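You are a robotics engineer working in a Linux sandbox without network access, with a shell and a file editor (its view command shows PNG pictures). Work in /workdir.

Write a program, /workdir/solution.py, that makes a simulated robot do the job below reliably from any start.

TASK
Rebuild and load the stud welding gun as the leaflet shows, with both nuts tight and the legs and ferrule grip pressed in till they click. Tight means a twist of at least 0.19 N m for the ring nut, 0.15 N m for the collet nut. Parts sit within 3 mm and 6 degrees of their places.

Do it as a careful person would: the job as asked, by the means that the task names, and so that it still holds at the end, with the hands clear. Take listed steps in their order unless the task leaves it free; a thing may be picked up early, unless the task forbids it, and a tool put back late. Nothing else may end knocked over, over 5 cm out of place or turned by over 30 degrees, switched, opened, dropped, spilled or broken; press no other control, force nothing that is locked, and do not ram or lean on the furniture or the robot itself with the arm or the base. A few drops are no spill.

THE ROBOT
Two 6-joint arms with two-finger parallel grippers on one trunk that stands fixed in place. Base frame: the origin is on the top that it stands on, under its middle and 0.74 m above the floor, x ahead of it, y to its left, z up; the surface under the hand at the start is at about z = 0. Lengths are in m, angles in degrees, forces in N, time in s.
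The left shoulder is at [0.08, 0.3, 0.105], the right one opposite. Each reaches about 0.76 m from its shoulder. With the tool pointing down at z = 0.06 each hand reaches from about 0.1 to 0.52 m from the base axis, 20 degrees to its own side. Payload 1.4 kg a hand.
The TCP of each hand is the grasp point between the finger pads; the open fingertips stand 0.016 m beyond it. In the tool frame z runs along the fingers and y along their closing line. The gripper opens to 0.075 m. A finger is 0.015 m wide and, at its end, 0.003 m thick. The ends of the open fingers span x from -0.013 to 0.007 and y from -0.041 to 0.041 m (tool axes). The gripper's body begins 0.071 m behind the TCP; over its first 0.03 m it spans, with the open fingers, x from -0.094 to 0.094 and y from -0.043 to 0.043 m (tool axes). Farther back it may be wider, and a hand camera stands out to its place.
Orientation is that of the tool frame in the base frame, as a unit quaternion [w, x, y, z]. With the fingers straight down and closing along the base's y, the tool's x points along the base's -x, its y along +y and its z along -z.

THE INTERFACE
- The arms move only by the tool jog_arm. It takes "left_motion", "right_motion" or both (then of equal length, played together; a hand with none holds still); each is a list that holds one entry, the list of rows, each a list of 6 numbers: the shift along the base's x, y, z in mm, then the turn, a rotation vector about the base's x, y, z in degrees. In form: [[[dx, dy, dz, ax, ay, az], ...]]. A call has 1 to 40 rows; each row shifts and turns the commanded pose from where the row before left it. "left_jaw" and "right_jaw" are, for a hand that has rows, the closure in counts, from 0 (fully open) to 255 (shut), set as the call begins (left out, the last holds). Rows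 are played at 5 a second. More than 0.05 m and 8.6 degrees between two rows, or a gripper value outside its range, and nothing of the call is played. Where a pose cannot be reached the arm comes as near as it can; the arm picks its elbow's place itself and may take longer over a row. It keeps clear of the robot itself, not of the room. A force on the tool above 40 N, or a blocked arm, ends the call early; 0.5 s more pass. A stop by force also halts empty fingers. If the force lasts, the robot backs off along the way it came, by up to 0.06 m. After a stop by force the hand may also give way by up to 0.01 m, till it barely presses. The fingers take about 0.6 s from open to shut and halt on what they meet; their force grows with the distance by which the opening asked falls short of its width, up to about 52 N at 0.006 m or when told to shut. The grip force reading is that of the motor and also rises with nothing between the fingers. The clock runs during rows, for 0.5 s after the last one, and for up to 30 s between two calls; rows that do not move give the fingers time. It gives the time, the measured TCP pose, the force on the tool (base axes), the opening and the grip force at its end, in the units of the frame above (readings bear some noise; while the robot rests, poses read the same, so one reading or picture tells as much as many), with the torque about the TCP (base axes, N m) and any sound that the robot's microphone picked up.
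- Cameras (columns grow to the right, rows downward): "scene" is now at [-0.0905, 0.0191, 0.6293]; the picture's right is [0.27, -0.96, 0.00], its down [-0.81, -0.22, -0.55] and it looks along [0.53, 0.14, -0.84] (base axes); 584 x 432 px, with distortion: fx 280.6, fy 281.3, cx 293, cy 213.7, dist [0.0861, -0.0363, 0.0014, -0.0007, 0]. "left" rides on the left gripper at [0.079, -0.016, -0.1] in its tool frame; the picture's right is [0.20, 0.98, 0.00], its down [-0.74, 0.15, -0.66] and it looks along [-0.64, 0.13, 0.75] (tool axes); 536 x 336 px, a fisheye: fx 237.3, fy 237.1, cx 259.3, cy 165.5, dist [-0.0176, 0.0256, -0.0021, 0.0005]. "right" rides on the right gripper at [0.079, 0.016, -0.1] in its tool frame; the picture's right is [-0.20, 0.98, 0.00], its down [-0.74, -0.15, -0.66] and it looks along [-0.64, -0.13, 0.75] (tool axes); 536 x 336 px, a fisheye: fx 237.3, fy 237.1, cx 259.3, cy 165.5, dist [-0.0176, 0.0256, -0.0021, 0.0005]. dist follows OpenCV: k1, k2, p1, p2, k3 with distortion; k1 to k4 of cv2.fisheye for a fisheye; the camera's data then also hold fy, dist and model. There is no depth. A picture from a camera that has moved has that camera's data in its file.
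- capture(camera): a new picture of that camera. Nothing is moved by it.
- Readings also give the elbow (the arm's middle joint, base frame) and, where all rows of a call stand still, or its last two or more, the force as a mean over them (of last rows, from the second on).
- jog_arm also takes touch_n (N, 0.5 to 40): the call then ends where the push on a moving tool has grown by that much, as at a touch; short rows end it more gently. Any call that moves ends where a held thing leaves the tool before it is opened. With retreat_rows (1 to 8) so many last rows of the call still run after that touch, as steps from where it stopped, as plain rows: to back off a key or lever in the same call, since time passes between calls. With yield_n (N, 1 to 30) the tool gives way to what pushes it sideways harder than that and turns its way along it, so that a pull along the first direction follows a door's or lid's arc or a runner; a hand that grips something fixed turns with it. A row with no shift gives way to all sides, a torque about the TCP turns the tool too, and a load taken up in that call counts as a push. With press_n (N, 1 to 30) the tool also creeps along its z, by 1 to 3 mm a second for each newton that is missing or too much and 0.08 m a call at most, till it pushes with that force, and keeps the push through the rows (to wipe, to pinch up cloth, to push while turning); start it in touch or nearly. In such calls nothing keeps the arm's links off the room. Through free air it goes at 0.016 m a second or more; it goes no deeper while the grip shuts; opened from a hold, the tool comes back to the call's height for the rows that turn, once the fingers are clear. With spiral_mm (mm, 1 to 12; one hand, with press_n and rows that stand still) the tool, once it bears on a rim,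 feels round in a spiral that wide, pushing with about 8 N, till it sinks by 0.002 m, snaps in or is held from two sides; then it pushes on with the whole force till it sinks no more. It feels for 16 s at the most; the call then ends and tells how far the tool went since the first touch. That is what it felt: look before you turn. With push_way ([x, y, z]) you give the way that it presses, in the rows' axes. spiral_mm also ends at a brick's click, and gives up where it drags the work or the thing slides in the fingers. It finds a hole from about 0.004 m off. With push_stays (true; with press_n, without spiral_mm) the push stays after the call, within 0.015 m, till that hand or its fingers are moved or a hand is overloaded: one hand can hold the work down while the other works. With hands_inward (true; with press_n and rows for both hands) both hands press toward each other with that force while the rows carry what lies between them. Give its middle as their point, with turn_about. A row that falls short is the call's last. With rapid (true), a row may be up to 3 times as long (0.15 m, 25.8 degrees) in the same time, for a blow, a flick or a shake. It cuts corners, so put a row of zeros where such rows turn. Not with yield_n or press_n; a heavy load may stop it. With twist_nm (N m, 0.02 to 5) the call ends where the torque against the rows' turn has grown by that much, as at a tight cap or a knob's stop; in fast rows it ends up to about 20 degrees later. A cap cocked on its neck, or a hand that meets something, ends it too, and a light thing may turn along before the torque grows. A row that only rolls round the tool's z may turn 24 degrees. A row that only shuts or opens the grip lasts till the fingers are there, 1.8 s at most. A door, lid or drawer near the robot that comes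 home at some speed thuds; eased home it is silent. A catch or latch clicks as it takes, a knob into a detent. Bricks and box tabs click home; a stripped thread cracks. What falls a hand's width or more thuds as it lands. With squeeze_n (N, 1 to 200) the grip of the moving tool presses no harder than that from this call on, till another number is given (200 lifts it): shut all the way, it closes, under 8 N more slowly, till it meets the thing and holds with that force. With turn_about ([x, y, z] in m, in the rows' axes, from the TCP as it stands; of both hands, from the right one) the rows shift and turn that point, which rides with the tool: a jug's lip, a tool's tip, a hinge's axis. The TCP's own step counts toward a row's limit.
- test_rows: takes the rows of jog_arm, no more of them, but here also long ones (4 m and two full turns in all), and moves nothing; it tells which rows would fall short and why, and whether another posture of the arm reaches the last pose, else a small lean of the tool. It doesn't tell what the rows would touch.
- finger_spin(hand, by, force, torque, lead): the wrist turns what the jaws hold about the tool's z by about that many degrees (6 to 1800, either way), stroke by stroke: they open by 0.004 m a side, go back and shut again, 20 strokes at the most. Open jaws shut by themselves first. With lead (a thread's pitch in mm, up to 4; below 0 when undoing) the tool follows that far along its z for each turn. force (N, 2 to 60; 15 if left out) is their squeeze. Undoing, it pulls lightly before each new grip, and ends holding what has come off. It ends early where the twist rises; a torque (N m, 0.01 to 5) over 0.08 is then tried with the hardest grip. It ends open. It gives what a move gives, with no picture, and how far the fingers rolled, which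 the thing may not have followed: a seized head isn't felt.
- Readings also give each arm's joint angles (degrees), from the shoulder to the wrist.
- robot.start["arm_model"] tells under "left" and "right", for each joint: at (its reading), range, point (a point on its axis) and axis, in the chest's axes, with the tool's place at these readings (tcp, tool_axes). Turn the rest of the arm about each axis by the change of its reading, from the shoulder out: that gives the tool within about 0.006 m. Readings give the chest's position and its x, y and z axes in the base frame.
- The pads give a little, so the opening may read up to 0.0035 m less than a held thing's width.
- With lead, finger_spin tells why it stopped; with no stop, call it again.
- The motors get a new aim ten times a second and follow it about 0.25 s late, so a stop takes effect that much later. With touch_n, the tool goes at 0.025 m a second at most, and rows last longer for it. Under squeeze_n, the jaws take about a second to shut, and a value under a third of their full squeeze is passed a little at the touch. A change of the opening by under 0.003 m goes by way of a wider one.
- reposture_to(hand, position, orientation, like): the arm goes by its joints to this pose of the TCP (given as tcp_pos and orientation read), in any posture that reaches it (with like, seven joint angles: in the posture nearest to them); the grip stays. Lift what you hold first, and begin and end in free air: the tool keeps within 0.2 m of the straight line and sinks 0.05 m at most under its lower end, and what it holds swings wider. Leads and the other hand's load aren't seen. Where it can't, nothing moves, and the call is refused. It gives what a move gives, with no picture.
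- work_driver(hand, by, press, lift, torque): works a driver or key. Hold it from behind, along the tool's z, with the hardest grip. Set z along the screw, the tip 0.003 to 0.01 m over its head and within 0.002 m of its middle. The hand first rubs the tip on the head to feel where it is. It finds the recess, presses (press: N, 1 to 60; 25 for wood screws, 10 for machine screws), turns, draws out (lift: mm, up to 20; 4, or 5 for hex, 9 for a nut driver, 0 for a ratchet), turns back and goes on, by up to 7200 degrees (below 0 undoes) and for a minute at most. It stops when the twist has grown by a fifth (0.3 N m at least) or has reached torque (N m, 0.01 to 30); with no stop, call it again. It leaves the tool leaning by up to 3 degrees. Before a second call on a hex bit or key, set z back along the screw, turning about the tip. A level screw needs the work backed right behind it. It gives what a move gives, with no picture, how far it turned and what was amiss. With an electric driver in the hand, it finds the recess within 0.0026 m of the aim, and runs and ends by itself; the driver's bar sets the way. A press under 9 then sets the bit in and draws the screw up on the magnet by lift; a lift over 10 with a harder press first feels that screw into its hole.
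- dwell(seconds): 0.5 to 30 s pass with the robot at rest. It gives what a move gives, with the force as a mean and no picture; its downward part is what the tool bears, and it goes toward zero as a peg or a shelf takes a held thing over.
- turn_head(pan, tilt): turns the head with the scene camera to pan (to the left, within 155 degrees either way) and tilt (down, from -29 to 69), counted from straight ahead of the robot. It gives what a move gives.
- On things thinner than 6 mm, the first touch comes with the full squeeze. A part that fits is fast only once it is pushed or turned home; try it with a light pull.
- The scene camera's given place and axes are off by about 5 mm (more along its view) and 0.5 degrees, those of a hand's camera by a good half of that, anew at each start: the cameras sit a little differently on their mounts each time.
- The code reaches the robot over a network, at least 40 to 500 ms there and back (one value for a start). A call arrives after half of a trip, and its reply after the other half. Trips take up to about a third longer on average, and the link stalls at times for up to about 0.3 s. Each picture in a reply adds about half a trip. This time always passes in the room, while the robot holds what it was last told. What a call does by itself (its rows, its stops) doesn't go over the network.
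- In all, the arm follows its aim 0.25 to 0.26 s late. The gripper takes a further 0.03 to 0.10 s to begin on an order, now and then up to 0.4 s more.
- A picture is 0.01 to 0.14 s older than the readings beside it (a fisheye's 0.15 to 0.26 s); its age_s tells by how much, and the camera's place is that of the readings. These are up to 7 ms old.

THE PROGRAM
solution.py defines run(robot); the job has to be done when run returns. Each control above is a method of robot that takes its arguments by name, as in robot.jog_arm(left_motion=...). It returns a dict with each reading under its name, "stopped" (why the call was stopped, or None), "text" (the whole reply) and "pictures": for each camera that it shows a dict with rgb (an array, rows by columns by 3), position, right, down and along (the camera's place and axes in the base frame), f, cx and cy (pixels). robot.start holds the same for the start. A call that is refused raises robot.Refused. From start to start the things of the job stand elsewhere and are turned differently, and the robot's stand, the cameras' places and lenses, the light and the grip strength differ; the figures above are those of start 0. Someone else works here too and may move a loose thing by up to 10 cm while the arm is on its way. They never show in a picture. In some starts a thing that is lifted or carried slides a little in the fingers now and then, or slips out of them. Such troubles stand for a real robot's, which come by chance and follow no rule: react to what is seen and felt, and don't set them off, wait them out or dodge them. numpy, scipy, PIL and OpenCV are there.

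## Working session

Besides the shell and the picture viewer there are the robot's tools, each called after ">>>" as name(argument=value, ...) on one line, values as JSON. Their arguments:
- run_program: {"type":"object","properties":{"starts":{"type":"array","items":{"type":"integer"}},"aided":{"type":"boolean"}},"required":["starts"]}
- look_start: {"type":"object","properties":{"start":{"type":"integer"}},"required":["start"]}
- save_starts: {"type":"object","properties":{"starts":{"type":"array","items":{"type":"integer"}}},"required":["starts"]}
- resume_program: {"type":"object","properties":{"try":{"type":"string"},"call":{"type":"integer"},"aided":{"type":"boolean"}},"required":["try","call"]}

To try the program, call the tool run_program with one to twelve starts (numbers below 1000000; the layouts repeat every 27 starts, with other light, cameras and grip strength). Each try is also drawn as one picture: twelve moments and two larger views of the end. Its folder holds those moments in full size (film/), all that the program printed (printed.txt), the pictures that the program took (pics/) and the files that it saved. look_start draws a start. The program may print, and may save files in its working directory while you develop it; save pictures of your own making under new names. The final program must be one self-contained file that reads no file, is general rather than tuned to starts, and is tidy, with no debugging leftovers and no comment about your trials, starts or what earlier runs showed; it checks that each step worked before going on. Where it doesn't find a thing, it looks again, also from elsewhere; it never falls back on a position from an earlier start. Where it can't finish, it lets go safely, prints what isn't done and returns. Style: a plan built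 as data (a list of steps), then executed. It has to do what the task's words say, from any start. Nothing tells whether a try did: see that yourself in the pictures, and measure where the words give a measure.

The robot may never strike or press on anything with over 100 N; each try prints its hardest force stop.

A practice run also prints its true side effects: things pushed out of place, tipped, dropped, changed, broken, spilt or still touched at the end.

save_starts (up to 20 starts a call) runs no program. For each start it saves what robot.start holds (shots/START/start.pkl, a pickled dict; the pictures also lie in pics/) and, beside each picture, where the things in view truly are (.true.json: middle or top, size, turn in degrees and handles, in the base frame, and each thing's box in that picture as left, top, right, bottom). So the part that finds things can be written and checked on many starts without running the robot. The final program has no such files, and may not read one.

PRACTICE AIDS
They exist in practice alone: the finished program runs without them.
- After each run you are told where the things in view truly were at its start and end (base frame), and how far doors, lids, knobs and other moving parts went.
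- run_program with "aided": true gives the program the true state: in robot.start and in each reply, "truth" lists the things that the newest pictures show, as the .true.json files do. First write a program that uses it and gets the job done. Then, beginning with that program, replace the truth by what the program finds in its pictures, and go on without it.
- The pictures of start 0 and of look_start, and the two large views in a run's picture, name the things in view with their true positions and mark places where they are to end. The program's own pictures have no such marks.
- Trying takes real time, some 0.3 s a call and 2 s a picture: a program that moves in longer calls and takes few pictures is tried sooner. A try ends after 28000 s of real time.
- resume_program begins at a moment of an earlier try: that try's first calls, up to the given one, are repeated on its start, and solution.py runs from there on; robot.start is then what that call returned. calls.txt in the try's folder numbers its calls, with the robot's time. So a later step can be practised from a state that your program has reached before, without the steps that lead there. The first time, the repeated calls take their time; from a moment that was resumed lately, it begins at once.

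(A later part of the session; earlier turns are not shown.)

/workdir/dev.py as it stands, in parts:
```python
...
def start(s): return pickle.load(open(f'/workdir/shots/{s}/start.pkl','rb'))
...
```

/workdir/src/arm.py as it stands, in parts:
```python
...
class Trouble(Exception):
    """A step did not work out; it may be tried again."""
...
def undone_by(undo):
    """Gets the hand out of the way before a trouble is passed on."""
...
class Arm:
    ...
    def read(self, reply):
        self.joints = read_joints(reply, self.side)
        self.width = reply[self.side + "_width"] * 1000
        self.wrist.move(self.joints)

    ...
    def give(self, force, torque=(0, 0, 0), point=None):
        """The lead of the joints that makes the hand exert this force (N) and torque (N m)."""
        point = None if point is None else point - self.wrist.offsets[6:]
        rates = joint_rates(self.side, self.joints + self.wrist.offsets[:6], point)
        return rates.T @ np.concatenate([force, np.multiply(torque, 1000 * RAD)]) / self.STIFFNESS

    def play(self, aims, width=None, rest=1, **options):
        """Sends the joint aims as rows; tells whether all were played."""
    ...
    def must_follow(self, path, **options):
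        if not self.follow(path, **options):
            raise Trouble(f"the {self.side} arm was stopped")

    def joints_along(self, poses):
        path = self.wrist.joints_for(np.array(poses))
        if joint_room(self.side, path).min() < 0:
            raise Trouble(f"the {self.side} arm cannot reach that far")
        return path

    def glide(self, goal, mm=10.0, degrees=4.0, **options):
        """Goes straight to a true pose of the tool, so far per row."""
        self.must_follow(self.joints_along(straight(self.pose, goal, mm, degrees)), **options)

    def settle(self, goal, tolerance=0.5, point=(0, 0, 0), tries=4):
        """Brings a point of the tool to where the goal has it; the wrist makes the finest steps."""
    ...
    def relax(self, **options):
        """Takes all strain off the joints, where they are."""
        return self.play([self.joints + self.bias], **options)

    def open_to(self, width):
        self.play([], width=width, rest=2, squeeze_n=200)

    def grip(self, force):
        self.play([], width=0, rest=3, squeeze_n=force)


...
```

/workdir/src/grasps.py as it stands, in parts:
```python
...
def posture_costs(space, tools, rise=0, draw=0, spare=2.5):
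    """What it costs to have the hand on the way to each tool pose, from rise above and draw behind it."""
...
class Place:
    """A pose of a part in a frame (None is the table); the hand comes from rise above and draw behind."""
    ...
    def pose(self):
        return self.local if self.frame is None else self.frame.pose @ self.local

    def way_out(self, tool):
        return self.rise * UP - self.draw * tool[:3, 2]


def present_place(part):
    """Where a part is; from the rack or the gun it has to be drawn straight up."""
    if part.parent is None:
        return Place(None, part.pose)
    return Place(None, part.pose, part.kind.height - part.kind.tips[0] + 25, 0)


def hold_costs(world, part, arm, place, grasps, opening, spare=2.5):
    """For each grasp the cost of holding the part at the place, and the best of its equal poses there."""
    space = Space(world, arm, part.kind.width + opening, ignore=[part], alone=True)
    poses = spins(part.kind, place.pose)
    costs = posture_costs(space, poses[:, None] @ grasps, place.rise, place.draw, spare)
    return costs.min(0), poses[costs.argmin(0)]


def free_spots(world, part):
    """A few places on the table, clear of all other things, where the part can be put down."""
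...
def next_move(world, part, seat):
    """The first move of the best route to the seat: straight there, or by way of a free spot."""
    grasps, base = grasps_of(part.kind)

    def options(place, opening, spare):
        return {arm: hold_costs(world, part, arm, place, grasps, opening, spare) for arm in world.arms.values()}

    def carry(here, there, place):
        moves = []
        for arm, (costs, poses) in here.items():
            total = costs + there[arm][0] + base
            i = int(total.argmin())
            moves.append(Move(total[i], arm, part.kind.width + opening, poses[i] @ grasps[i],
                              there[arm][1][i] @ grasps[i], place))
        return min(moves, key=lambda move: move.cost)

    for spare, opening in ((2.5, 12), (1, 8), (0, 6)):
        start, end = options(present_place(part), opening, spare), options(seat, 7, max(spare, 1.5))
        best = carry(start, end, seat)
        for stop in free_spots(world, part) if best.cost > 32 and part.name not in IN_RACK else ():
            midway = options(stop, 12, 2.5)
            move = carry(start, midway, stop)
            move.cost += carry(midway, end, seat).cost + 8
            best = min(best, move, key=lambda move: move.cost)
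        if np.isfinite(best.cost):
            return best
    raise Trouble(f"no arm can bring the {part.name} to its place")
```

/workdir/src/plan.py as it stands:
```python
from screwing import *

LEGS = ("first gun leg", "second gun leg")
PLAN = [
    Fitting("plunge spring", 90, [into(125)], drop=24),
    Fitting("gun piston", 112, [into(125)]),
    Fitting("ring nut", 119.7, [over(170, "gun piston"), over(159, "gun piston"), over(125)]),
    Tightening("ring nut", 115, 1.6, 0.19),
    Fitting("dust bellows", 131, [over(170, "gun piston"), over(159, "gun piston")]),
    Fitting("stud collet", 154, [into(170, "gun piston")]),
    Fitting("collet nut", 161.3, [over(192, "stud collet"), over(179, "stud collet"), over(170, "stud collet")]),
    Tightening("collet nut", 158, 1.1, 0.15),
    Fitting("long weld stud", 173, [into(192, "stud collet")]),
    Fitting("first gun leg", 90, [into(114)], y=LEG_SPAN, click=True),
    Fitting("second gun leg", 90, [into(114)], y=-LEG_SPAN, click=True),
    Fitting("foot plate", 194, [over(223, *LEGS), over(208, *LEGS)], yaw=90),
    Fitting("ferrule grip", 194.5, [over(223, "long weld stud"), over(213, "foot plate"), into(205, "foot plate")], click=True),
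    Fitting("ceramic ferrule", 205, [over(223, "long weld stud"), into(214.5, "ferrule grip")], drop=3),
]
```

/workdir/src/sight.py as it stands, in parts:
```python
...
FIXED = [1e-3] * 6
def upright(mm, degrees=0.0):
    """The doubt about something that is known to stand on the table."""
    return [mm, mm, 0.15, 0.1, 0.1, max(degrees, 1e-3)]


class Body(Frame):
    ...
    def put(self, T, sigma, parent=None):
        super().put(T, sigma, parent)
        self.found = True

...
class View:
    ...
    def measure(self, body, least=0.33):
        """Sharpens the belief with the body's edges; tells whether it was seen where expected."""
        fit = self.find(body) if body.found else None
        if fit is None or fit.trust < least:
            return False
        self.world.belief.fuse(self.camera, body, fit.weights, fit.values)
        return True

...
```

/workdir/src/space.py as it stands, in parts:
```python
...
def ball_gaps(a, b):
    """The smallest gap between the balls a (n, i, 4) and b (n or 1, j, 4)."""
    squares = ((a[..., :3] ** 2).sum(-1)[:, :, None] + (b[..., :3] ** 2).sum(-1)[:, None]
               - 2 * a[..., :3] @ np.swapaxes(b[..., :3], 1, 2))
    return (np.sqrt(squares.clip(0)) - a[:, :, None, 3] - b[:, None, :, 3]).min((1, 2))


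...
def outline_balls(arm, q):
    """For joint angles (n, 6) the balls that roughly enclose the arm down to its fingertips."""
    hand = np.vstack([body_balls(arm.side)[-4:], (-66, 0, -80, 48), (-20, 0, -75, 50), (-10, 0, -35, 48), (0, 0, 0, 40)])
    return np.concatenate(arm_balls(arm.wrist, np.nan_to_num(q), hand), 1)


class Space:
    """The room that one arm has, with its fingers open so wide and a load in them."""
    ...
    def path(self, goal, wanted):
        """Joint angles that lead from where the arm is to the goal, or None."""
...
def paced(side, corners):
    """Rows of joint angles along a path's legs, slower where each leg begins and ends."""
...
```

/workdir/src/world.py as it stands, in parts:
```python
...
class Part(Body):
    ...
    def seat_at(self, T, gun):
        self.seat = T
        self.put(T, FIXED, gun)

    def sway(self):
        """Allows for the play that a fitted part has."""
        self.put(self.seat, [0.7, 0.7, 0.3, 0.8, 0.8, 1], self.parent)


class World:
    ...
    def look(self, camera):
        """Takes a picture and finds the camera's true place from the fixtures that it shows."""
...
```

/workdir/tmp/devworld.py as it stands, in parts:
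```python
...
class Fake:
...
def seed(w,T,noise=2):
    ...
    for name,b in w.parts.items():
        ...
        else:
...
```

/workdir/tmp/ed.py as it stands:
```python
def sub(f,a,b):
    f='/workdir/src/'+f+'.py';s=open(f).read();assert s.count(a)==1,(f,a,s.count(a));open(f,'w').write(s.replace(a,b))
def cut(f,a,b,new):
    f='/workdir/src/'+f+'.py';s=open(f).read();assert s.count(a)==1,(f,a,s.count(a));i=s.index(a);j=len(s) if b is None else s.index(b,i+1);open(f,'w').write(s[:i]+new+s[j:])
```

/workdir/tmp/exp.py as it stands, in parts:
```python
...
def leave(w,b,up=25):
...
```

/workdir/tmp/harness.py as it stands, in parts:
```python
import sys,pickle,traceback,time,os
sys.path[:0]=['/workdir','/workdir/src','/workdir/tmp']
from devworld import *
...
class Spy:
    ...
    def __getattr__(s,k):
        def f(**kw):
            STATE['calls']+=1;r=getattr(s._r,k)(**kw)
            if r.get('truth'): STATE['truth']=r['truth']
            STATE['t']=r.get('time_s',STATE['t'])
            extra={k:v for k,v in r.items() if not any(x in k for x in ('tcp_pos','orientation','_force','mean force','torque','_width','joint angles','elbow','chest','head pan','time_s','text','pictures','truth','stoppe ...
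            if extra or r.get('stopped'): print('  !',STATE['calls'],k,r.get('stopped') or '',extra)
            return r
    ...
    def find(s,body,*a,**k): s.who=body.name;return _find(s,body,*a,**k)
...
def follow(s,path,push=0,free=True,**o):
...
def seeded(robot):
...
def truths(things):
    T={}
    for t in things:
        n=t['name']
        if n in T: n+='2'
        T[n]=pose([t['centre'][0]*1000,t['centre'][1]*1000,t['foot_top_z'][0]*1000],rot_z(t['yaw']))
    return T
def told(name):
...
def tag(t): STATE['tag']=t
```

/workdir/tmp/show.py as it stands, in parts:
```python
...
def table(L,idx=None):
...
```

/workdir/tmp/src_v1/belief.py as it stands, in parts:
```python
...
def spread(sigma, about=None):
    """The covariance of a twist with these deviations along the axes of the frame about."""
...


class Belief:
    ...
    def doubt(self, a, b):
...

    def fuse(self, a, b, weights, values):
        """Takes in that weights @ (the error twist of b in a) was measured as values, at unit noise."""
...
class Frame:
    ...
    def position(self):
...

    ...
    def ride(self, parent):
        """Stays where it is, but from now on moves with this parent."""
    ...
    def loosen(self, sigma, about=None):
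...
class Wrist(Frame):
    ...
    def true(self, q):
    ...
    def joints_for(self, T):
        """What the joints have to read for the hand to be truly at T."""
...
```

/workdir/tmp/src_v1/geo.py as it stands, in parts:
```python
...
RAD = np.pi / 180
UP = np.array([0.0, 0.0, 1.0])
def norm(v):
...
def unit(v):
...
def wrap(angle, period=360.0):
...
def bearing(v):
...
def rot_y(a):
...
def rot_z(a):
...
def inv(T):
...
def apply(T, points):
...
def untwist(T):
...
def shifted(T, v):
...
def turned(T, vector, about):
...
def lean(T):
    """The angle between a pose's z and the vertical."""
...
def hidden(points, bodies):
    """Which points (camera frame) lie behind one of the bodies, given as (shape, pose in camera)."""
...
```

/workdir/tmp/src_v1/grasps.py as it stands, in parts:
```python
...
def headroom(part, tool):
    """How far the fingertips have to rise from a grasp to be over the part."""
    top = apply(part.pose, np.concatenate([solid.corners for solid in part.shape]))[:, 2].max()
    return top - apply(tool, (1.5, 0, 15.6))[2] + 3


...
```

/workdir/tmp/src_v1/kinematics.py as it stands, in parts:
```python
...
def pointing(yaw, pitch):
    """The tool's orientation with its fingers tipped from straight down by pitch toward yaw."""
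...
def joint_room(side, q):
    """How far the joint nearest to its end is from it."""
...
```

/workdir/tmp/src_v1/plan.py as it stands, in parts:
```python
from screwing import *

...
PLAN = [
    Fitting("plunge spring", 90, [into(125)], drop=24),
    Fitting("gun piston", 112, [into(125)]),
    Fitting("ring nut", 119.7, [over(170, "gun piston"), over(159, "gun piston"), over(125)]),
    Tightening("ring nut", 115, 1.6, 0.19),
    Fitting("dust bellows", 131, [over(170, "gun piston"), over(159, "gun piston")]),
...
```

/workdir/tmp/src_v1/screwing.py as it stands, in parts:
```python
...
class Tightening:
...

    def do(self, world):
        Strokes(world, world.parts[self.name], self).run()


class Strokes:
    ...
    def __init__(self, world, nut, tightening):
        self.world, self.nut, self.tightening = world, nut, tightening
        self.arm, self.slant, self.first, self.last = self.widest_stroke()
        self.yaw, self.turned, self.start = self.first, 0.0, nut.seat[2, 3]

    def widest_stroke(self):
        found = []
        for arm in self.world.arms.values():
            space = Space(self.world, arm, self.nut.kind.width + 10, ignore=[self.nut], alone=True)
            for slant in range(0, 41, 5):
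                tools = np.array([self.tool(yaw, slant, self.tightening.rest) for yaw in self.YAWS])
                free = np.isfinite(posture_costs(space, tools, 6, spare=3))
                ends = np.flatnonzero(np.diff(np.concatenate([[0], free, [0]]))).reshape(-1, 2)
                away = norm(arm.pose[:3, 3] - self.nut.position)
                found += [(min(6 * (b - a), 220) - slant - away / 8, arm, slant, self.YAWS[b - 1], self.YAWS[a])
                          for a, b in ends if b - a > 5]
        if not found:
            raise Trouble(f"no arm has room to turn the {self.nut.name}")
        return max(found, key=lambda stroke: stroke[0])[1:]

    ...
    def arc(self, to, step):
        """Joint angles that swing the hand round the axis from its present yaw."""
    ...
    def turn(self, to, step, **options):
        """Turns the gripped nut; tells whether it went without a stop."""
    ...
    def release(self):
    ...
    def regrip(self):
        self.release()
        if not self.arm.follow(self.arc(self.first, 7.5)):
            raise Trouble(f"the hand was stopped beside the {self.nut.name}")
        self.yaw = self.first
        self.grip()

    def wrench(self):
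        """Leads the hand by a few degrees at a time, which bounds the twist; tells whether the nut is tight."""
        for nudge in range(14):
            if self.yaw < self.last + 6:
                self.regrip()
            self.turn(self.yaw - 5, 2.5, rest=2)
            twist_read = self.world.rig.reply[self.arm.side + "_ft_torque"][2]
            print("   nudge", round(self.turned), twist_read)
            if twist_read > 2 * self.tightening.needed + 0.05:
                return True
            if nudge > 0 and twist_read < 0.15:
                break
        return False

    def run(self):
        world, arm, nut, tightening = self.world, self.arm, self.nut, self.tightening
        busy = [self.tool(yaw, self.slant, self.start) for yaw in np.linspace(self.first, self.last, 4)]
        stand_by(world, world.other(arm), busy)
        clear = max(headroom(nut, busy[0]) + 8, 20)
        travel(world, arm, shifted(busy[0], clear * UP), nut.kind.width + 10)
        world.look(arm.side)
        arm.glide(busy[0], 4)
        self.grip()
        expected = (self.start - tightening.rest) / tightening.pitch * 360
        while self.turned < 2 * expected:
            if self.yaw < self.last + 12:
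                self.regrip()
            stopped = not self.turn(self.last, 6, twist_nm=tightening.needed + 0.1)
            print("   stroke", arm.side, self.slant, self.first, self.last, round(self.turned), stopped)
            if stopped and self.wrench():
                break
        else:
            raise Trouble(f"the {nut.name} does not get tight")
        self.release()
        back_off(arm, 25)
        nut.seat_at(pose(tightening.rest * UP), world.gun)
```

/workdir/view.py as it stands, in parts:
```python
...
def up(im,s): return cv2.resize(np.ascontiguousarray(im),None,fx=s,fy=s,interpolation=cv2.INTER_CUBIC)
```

```bash
cd /workdir && ./py - <<'E'
from ed import *
sub('grasps','.cost + 8','.cost + 14')
sub('grasps','best.cost > 32','best.cost > 36')
sub('grasps','''def present_place(part):
    """Where a part is; from the rack or the gun it has to be drawn straight up."""
    if part.parent is None:
        return Place(None, part.pose)
    return Place(None, part.pose, part.kind.height - part.kind.tips[0] + 25, 0)
''','''def present_place(part):
    """Where a part is; from the rack or the gun it has to be drawn straight up."""
    if part.parent is None:
        return Place(None, part.pose)
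    return Place(None, part.pose, max(part.kind.height - part.kind.tips[0] + 25, 45), 0)
''')
sub('world','''    def sway(self):''','''    def lose(self):
        """Keeps only where the part was last known to be."""
        self.put(self.pose, FIXED)
        self.found, self.seat = False, None

    def sway(self):''')
E
cat > src/handling.py <<'E'
from grasps import *

# ---------------------------------------------------------------- getting there and looking

SIGHT_LINE = rot_y(-27) @ UP


def travel(world, arm, goal, width=None):
    """Takes the arm, with its load, clear of everything to a true pose of the tool."""
    q = arm.joints_along([goal])[0]
    load = None if arm.load is None else (arm.load, arm.load.local)
    space = Space(world, arm, max(arm.width, width or 0), load)
    unsure = np.sqrt(np.trace(world.belief.doubt(None, arm.wrist)[:3, :3]))
    way = space.path(q, 22 + unsure) or space.path(q, 10 + unsure / 2)
    if way is None:
        raise Trouble(f"no free way for the {arm.side} arm")
    arm.must_follow(paced(arm.side, way), **({} if width is None else dict(width=width, squeeze_n=200)))


def park(world, arm):
    """Draws the arm back to its own side, high over the table."""
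    outward = 1 if arm.side == "left" else -1
    q = np.array([(outward * turn, -35, 5, 0, 0, 0) for turn in (15, 35, 55, 0)], float) - [0, 0, 0, 12, 0, 0]
    room = Space(world, arm, arm.FULL_WIDTH, alone=True).room(q)
    travel(world, arm, arm.wrist.true(q[room.clip(None, 45).argmax()]))


def viewpoints(world, arm, target, pitches, distances):
    """Poses of the tool whose camera has the target just clear of the fingertips, and their costs."""
    mount = world.cameras[arm.side].local[:3, 3]
    turns = [pointing(yaw, pitch) for yaw in range(0, 360, 12) for pitch in pitches]
    tools = np.array([pose(target - R @ (far * SIGHT_LINE + mount), R) for R in turns for far in distances])
    space = Space(world, arm, arm.FULL_WIDTH, alone=True)
    costs = posture_costs(space, tools)
    tools, costs = tools[np.isfinite(costs)], costs[np.isfinite(costs)]
    q = arm.wrist.joints_for(tools)
    eyes = tools[:, :3, :3] @ mount + tools[:, :3, 3]
    screens = [(body.shape, shifted(body.pose, -target)) for body in world.fixtures if body.found]
    costs += 30 * hidden(eyes - target, screens) + np.abs(q - arm.joints).max(1) / 40
    return tools, costs + (30 - space.room(q)).clip(0) / 2


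def stand_by(world, arm, busy):
    """Puts the arm where its camera sees the gun from the side, clear of the other hand's poses busy."""
    tools, costs = viewpoints(world, arm, apply(world.gun.pose, 165 * UP), (10, 25, 40, 55), (270, 330, 400, 470))
    other = world.other(arm)
    stops = other.wrist.joints_for(np.array(busy))
    way = np.concatenate([np.linspace(a, b, 4) for a, b in zip([other.joints, *stops], stops)])[1:]
    gaps = ball_gaps(outline_balls(arm, arm.wrist.joints_for(tools)), outline_balls(other, way).reshape(1, -1, 4))
    sight = unit((world.gun.position - tools[:, :3, 3]) * [1, 1, 0])
    costs += (80 + 25 * min(world.setbacks, 3) - gaps).clip(0) / 2 + 8 * (sight @ np.cross(busy[-1][:3, 1], UP)) ** 2
    costs += np.linalg.norm(tools[:, :2, 3] - world.gun.position[:2], axis=1) / 40
    best = tools[costs.argmin()]
    if norm(best[:3, 3] - arm.pose[:3, 3]) > 15:
        travel(world, arm, best, arm.FULL_WIDTH)


# ---------------------------------------------------------------- taking and leaving parts

SLID = np.array([2.5, 0.05, 2.5, 0.1, 6, 3])


def headroom(part, tool):
    """How far the fingertips have to rise from a grasp to be over the part."""
    top = apply(part.pose, np.concatenate([solid.corners for solid in part.shape]))[:, 2].max()
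    return top - apply(tool, (1.5, 0, 15.6))[2] + 5


def contact(part):
    """In the frame of a held part: the middle of the pads, with z up the part and y across the pads."""
    tool = inv(part.local)
    across = unit(tool[:3, 1] * [1, 1, 0])
    height = np.clip(apply(tool, (1.5, 0, 10))[2], 0, part.kind.height)
    return pose(height * UP, np.column_stack([np.cross(across, UP), across, UP]))


def centre_in_fingers(part):
    """Takes in that flat pads hold a round part midway between them, with its axis along their faces."""
    at, axis = apply(part.local, contact(part)[:3, 3]), part.local[:3, 2]
    centred = shifted(turned(part.local, np.cross(axis, axis * [1, 0, 1]) / RAD, at), [0, -at[1], 0])
    part.tie(part.parent, centred, [1e3, 0.15, 1e3, 0.3, 1e3, 1e3], contact(part))


def spans(arm, part):
    return -4 < arm.width - part.kind.width < 2.5


def check_width(arm, part):
    if not spans(arm, part):
        raise Trouble(f"the {part.name} is not between the fingers")


def close_on(arm, part):
    arm.grip(part.kind.squeeze)
    check_width(arm, part)
    part.ride(arm.wrist)
    arm.load, part.seat = part, None
    part.loosen([0.4, 3, 0.4, 2, 1.0, 1.5], contact(part))
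    centre_in_fingers(part)


def check_hold(view, part):
    """Measures a held part, allowing for its having slid in the fingers."""
    belief = view.world.belief
    fits = [(view.find(part, spread(slid, contact(part))), slid) for slid in (SLID, 3 * SLID)]
    fit, slid = max(fits, key=lambda found: found[0].trust - found[1][0] / 100 if found[0] else -1)
    if fit is None or fit.trust < 0.3:
        raise Trouble(f"the {part.name} is not seen in the fingers")
    expected = fit.weights @ belief.doubt(view.camera, part) @ fit.weights.T + np.eye(6)
    if fit.values @ np.linalg.solve(expected, fit.values) > 20:
        part.loosen(slid, contact(part))
    belief.fuse(view.camera, part, fit.weights, fit.values)


def take(world, part, move):
    """Grips the part where it is and lifts it, unless it is in the gun already."""
    arm, grasp, planned = move.arm, inv(part.pose) @ move.tool, part.position
    way, support = present_place(part).way_out(move.tool), part.parent
    clear = min(headroom(part, move.tool) / way[2], 0.9)

    def over(share):
        return shifted(part.pose @ grasp, share * way)

    def sight():
        if not world.look(arm.side).measure(part):
            part.lose()
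            raise Trouble(f"the {part.name} is not where it was")

    def retreat():
        if arm.load is None:
            arm.open_to(move.width)
            arm.glide(over(1), 6, free=False)

    travel(world, arm, over(1), move.width)
    if support is None:
        part.loosen(upright(4, 4 * bool(part.kind.period)), pose(R=part.pose[:3, :3].T))
    sight()
    if norm(part.position - planned) > 12:
        raise Trouble(f"the {part.name} has moved")
    with undone_by(retreat):
        arm.glide(over(clear), 6)
        sight()
        arm.settle(over(clear), 1.8, tries=2)
        arm.glide(over(0.02), 4)
        world.look(arm.side).measure(part)
        arm.settle(over(0), 0.8, tries=3)
        close_on(arm, part)
    if support is not world.gun:
        arm.glide(shifted(arm.pose, way * min(1, 40 / norm(way))), 5)
    check_width(arm, part)
    check_hold(world.look(arm.side), part)


def let_go(arm, part, support):
    arm.relax()
    part.ride(support)
    arm.load = None
    arm.open_to(part.kind.width + 7)


def backed_off(arm, tool, distance):
    """The pose from drawing the open fingers away in their own plane, as steeply as the arm can."""
    back = np.cross(UP, tool[:3, 1])
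    goals = np.array([shifted(tool, distance * (np.cos(slope) * UP + np.sin(slope) * back))
                      for slope in np.arange(0, 80, 15) * RAD])
    return goals[joint_room(arm.side, arm.wrist.joints_for(goals)).clip(None, 2).argmax()]


def set_down(world, arm, places):
    """Puts the held part down on the table, at the best of the places."""
    part = arm.load
    grasp = inv(part.local)[None]
    options = [(*hold_costs(world, part, arm, place, grasp, 8, 0.5), place) for place in places]
    costs, poses, place = min(options, key=lambda option: option[0][0])
    if not np.isfinite(costs[0]):
        raise Trouble(f"there is no room to put the {part.name} down")
    way = place.way_out(poses[0] @ grasp[0])
    travel(world, arm, shifted(poses[0] @ grasp[0], way))
    check_hold(world.look(arm.side), part)
    arm.glide(shifted(poses[0] @ inv(part.local), 6 * UP), 6)
    arm.glide(shifted(poses[0] @ inv(part.local), -1.5 * UP), 2, free=False, push=arm.give(-UP, point=part.position))
    let_go(arm, part, None)
    part.put(poses[0], FIXED)
    part.loosen(upright(3, 3 * bool(part.kind.period)), pose(R=part.pose[:3, :3].T))
    arm.glide(shifted(arm.pose, way), 6)
    if not world.look(arm.side).measure(part):
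        part.lose()
E
cat > src/search.py <<'E'
from handling import *


def locate(world, part):
    raise Trouble("lost")
E
cat > src/fitting.py <<'E'
from search import *

# ---------------------------------------------------------------- fitting a part into the gun


@dataclass
class Gate:
    """The height of a part's foot where it has to go into (way 1) or over (way -1) other parts, or the gun."""
    height: float
    way: int
    hosts: tuple


def into(height, *hosts):
    return Gate(height, 1, hosts)


def over(height, *hosts):
    return Gate(height, -1, hosts)


def seen_seated(world, part, seat):
    """Looks with both hands for the part at its seat in the gun or above it; tells whether it is there."""
    part.put(shifted(seat, UP), [1, 1, 3, 1.5, 1.5, 2], world.gun)
    if not any([world.look(side).measure(part) for side in SIDES]):
        part.lose()
        return False
    miss = inv(seat) @ part.local
    return norm(miss[:2, 3]) < 2.5 and miss[2, 3] < 1.8 and lean(miss) < 5


@dataclass
class Fitting:
    """A part goes down through its gates to rest (mm over the table) at (0, y) of the gun.

    It is let go drop above that, or pressed in till it clicks."""
    name: str
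    rest: float
    gates: list
    y: float = 0
    yaw: float = 0
    click: bool = False
    drop: float = 0

    def __str__(self):
        return f"fitting the {self.name}"

    def place(self, world):
        height = self.rest + self.drop
        return Place(world.gun, pose((0, self.y, height), rot_z(self.yaw)), self.gates[0].height - height + 14, 0)

    def fetch(self, world, part, place):
        """Gets the part into a hand that can bring it to its place, by way of the table if need be."""
        for _ in range(4):
            if isinstance(part.parent, Wrist):
                arm = world.arms[part.parent.side]
                costs, poses = hold_costs(world, part, arm, place, inv(part.local)[None], 7, 0)
                if np.isfinite(costs[0]):
                    return arm, poses[0]
                set_down(world, arm, free_spots(world, part))
            if not part.found:
                locate(world, part)
            move = next_move(world, part, place)
            stand_by(world, world.other(move.arm), [move.tool, move.end])
            take(world, part, move)
            if move.place is not place:
                set_down(world, move.arm, [move.place])
        raise Trouble(f"no hand gets a good hold of the {part.name}")

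    def do(self, world):
        part = world.parts[self.name]
        Insertion(world, part, self, *self.fetch(world, part, self.place(world))).run()


class Insertion:
    """Guides a held part through its gates, watched by the cameras of both hands."""

    def __init__(self, world, part, fitting, arm, goal):
        self.world, self.part, self.fitting, self.arm = world, part, fitting, arm
        self.yaw = bearing((inv(world.gun.pose) @ goal)[:, 0])
        self.gate = fitting.gates[0]

    @property
    def hosts(self):
        return [self.world.parts[name] for name in self.gate.hosts]

    @property
    def height(self):
        return apply(inv(self.world.gun.pose), self.part.position)[2]

    @property
    def engaged(self):
        x, y, z = apply(inv(self.world.gun.pose), self.part.position)
        return np.hypot(x, y - self.fitting.y) < 6 and z < self.fitting.gates[0].height + 8

    def tool(self, height, aside=(0, 0, 0), tilt=(0, 0, 0)):
        """The tool's pose that puts the part's foot so high on the axis of the gate."""
        gun = self.world.gun.pose
        axes = [inv(gun) @ host.pose for host in self.hosts] or [pose((0, self.fitting.y, 0))]
        points = np.array([T[:3, 3] + T[:3, 2] * (self.gate.height - T[2, 3]) / T[2, 2] for T in axes])
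        yaw = self.yaw + (wrap(bearing(points[0] - points[1]) - self.yaw, 180) if len(points) == 2 else 0)
        goal = shifted(gun @ pose((*points.mean(0)[:2], height), rot_z(yaw)), aside)
        return turned(goal, tilt, goal[:3, 3]) @ inv(self.part.local)

    def inspect(self, disturbed=True):
        check_width(self.arm, self.part)
        if disturbed:
            self.part.loosen([0.4, 0.05, 0.4, 0.1, 1.5, 0.7], contact(self.part))
            for host in self.hosts:
                host.sway()
        for arm in self.arm, self.world.other(self.arm):
            view = self.world.look(arm.side)
            if arm is self.arm:
                check_hold(view, self.part)
            else:
                view.measure(self.part)
            for host in self.hosts:
                view.measure(host)

    def move_to(self, height, force=0.0, mm=2.0):
        push = self.arm.give(-force * UP, point=self.part.position)
        self.arm.glide(self.tool(height), mm, 2, push=push, free=False)

    def line_up(self):
        arm, level = self.arm, self.gate.height
        stand_by(self.world, self.world.other(arm), [self.tool(level)])
        travel(self.world, arm, self.tool(level + 14))
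        self.inspect()
        arm.glide(self.tool(level + 6), 3)
        self.inspect(disturbed=False)
        arm.settle(self.tool(level + 4), 0.5, self.part.local[:3, 3], tries=2)

    def go_straight(self):
        if self.height > self.gate.height + 12:
            self.move_to(self.gate.height + 4, mm=4)
        self.move_to(self.gate.height - 4)

    def go_slanted(self, side):
        """Tips the part so that the rims overlap, drags it till they catch, and stands it up."""
        arm, level = self.arm, self.gate.height
        way = side * unit((self.part if self.part.kind.period == 180 else arm).pose[:3, 1] * [1, 1, 0])
        tilt = 5.5 * self.gate.way * np.cross(UP, way)
        for _ in range(2):
            arm.glide(self.tool(level + 4, -1.5 * way, tilt), 3, 3, free=False)
        arm.glide(self.tool(level - 1, -1.5 * way, tilt), 2, free=False)
        centred = arm.joints_along([self.tool(level - 1, tilt=tilt)])[0] + arm.bias
        arm.play([centred + arm.give(drag * way - 2.2 * UP, point=self.part.position)
                  for drag in np.linspace(0, 1.5, 7)])
        self.move_to(level - 5, 2)

    def enter(self, gate):
        self.gate = gate
        for attempt in range(7):
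            if attempt > 0:
                self.move_to(gate.height + 6, mm=3)
                self.inspect()
            self.go_slanted((-1) ** (attempt - 1)) if attempt % 3 else self.go_straight()
            if self.height > gate.height - 2.5:
                self.move_to(gate.height - 3, 2.5)
            if self.height < gate.height - 2.5:
                return
        raise Trouble(f"the {self.part.name} does not go in")

    def go_down(self):
        level = self.fitting.rest + self.fitting.drop
        for force in (0 if self.fitting.drop else 2, 4, 6):
            self.move_to(level, force, mm=3)
            if self.height < level + (5 if self.fitting.click else 1.8):
                return
        raise Trouble(f"the {self.part.name} sticks above its seat")

    def press_home(self):
        for force in (4, 7, 11, 15, 20):
            if "snap" not in self.world.rig.heard:
                self.move_to(self.fitting.rest - 1, force)
        if "snap" not in self.world.rig.heard:
            raise Trouble(f"the {self.part.name} did not click")

    def withdraw(self):
        if self.engaged and spans(self.arm, self.part):
            self.move_to(self.fitting.gates[0].height + 12, mm=3)

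    def run(self):
        world, arm, part, fitting = self.world, self.arm, self.part, self.fitting
        world.rig.heard.clear()
        with undone_by(self.withdraw):
            if not self.engaged:
                self.line_up()
            for gate in fitting.gates:
                if self.height > gate.height - 2.5:
                    self.enter(gate)
            self.go_down()
            if fitting.click:
                self.press_home()
        clear = headroom(part, arm.pose)
        let_go(arm, part, world.gun)
        arm.glide(backed_off(arm, arm.pose, max(clear + 3, 25)), 6, free=False)
        seat = pose((0, fitting.y, fitting.rest), rot_z(self.yaw))
        if fitting.rest + part.kind.height > BOSS_TOP and not seen_seated(world, part, seat):
            raise Trouble(f"the {part.name} is not in its seat")
        part.seat_at(seat, world.gun)
E
./py - <<'E'
from ed import *
sub('screwing','''    def do(self, world):''','''    def __str__(self):
        return f"tightening the {self.name}"

    def do(self, world):''')
sub('screwing','self.yaw, self.turned, self.start = self.first, 0.0, nut.seat[2, 3]','self.yaw, self.turned, self.start = (self.first + self.last) / 2 + 18, 0.0, nut.seat[2, 3]')
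sub('screwing','''        if not self.arm.follow(self.arc(self.first, 7.5)):
            raise Trouble(f"the hand was stopped beside the {self.nut.name}")
''','''        self.arm.must_follow(self.arc(self.first, 7.5))
''')
sub('screwing','''            print("   nudge", round(self.turned), twist_read)
''','')
sub('screwing','posture_costs(space, tools, 6, spare=3)','posture_costs(space, tools, 6, spare=3)')
cut('screwing','    def run(self):',None,'''    def leave(self):
        self.nut.seat_at(pose(self.height(self.turned) * UP), self.world.gun)
        self.release()
        self.arm.glide(backed_off(self.arm, self.arm.pose, 35), 6, free=False)

    def run(self):
        world, arm, nut, tightening = self.world, self.arm, self.nut, self.tightening
        busy = [self.tool(yaw, self.slant, self.start) for yaw in (self.first, self.last, self.yaw)]
        stand_by(world, world.other(arm), busy)
        travel(world, arm, backed_off(arm, busy[-1], 35), nut.kind.width + 10)
        world.look(arm.side)
        with undone_by(self.leave):
            arm.glide(self.tool(self.yaw, self.slant, self.start), 4)
            self.grip()
            expected = (self.start - tightening.rest) / tightening.pitch * 360
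            while self.turn(self.last, 6, twist_nm=tightening.needed + 0.1) or not self.wrench():
                if self.turned > expected + 720:
                    raise Trouble(f"the {nut.name} does not get tight")
                if self.yaw < self.last + 12:
                    self.regrip()
        self.leave()
        seat = pose(tightening.rest * UP)
        seated = seen_seated(world, nut, seat)
        nut.seat_at(seat if seated or not nut.found else pose(nut.local[2, 3] * UP), world.gun)
        if not seated:
            raise Trouble(f"the {nut.name} is not down on its seat")
''')
E
cat >> src/plan.py <<'E'
ATTEMPTS = 6


def regroup(world):
    """After a trouble: finds out what the hands still hold, and makes room for a new attempt."""
    for arm in world.arms.values():
        arm.relax()
        if arm.load is not None and not spans(arm, arm.load):
            arm.load.lose()
            arm.load = None
    if world.setbacks > 1:
        for arm in world.arms.values():
            with suppress(Trouble):
                park(world, arm)


def carry_out(world, step):
    """Does one step of the plan, trying again after a trouble; tells whether it is done."""
    for world.setbacks in range(ATTEMPTS):
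        try:
            if world.setbacks:
                regroup(world)
            step.do(world)
            return True
        except Trouble as trouble:
            print(f"While {step}: {trouble}.")
    return False
E
cat >> tmp/harness.py <<'E'
import fitting,screwing,handling
def trace(cls,name,fmt):
    f=getattr(cls,name)
    def g(s,*a,**k):
        r=f(s,*a,**k);print(fmt(s,r,*a),end='');return r
    setattr(cls,name,g)
trace(Insertion,'go_straight',lambda s,r:' %g:%.1f'%(s.gate.height,s.height))
trace(Insertion,'go_slanted',lambda s,r,*a:'/%.1f'%s.height)
trace(Insertion,'go_down',lambda s,r:' d=%.1f'%s.height)
trace(Insertion,'press_home',lambda s,r:' click=%.1f'%s.height)
trace(Strokes,'wrench',lambda s,r:' %s sl%d %d..%d turned %d %s %.2f'%(s.arm.side,s.slant,s.first,s.last,s.turned,r,s.world.rig.reply[s.arm.side+'_ft_torque'][2]))
_seen=fitting.seen_seated
def seen(world,part,seat):
    r=_seen(world,part,seat);print(' seat',untwist(inv(seat)@part.local).round(1)[:5] if part.found else None,end='');return r
fitting.seen_seated=screwing.seen_seated=seen
_hold=handling.check_hold
def hold(view,part):
    T=part.local;_hold(view,part);d=untwist(inv(contact(part))@inv(T)@part.local@contact(part))
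    if norm(d[:3])>2 or norm(d[3:5])>4: print(' SLID',d.round(1),end='')
handling.check_hold=fitting.check_hold=hold
def brief(name):
    return ' '.join('(%d,%d z%d-%d t%d y%d)'%(c[0]*1000,c[1]*1000,z[0]*1000,z[1]*1000,t,y) for c,z,t,y in told([name.replace('first ','').replace('second ','')]))
E
./py - <<'E'
s=open('tmp/harness.py').read()
s=s.replace("if extra or r.get('stopped'): print('  !',STATE['calls'],k,r.get('stopped') or '',extra)","""st=(r.get('stopped') or '').replace('; the commanded pose is now the measured one','').replace(' (the readings are from after the stop)','')
            if (extra and list(extra.values())!=['snap']) or (st and 'torque grew' not in st): print(' [!',STATE['calls'],st,*[str(v)[:90] for v in extra.values()],end=']')""")
open('tmp/harness.py','w').write(s)
E
cat > solution.py <<'E'
import sys
sys.path[:0]=['/workdir/tmp']
from harness import *
def locate(world,part):
    for arm in world.arms.values(): park(world,arm)
    for c in ('left','right','scene'):
        world.look(c)
        ts=[t for t in STATE['truth'] if t['name'] in part.name]
        if ts:
            t=min(ts,key=lambda t:norm(np.array(t['centre'])*1000-part.position));print(' LOCATE',part.position.round(),t['centre'],t['foot_top_z'],t['tilt'],end='')
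            if t['tilt']>8 or t['foot_top_z'][0]>0.002: raise SystemError('fell')
            return part.put(truths([t])[t['name']],upright(3,3*bool(part.kind.period)))
    raise SystemError('not in view')
fitting.locate=locate
@guarded
def run(robot):
    w=seeded(robot)
    for i,step in enumerate(PLAN):
        tag(step.name);print('\n%s t%d c%d'%(step.name,STATE['t'],STATE['calls']),end='')
        try:
            if not carry_out(w,step): return
        finally: w.look('scene');print('',brief(step.name),end='')
E
./py - <<'E'
from dev import *
from devworld import *
Ls=pickle.load(open('/workdir/tmp/layouts.pkl','rb'))
for s in (0,3,16,21):
    w=World(Fake(start(s)));seed(w,Ls[s],0)
    for arm in w.arms.values():
        outward = 1 if arm.side == "left" else -1
        q = np.array([(outward * turn, -35, 5, 0, 0, 0) for turn in (15, 35, 55, 0)], float) - [0, 0, 0, 12, 0, 0]
        print(arm.joints.round(),Space(w, arm, 75, alone=True).room(q),arm.wrist.true(q[0])[:3,2:].T.round(2).tolist())
E
```

```text
[ -1.  25. -16.  -9.  -1.   1.] [80.   80.   62.46 80.  ] [[0.65, 0.17, -0.74], [232.75, 346.29, 287.7]]
[  0.  26. -18.  -7.   0.  -1.] [80.   80.   62.46 80.  ] [[0.65, -0.17, -0.74], [232.75, -346.29, 287.7]]
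[ -1.  23. -15.  -9.  -1.   1.] [80.   80.   62.46 80.  ] [[0.65, 0.17, -0.74], [232.75, 346.29, 287.7]]
[ 12.  26. -16.  -8.   1. -12.] [80.   80.   62.46 80.  ] [[0.65, -0.17, -0.74], [232.75, -346.29, 287.7]]
[ -1.  25. -14. -11.  -0.   0.] [80.   80.   62.46 80.  ] [[0.65, 0.17, -0.74], [232.75, 346.29, 287.7]]
[  1.  26. -16.  -8.   0.  -1.] [80.   80.   62.46 80.  ] [[0.65, -0.17, -0.74], [232.75, -346.29, 287.7]]
[-12.  26. -22.  -2.  -0.  12.] [76.82 76.47 62.46 78.3 ] [[0.65, 0.17, -0.74], [232.75, 346.29, 287.7]]
[  0.  26. -16.  -8.   0.  -0.] [80.   80.   62.46 80.  ] [[0.65, -0.17, -0.74], [232.75, -346.29, 287.7]]
```

```bash
cd /workdir && ./py - <<'E'
from ed import *
cut('screwing','            expected = (','        self.leave()\n        seat','''            self.screw()
''')
sub('screwing','    def leave(self):','''    def screw(self):
        expected = (self.start - self.tightening.rest) / self.tightening.pitch * 360
        for _ in range(int((expected + 900) / (self.first - self.last)) + 4):
            if self.yaw < self.last + 12:
                self.regrip()
            if not self.turn(self.last, 6, twist_nm=self.tightening.needed + 0.1) and self.wrench():
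                return
        raise Trouble(f"the {self.nut.name} does not get tight")

    def leave(self):''')
sub('handling','np.array([(outward * turn, -35, 5, 0, 0, 0) for turn in (15, 35, 55, 0)], float) - [0, 0, 0, 12, 0, 0]','np.array([(outward * turn, -35.0, 5, -12, 0, 0) for turn in (15, 35, 55, 0)])')
E
./py -c "import solution"
```

```text
(no output)
```

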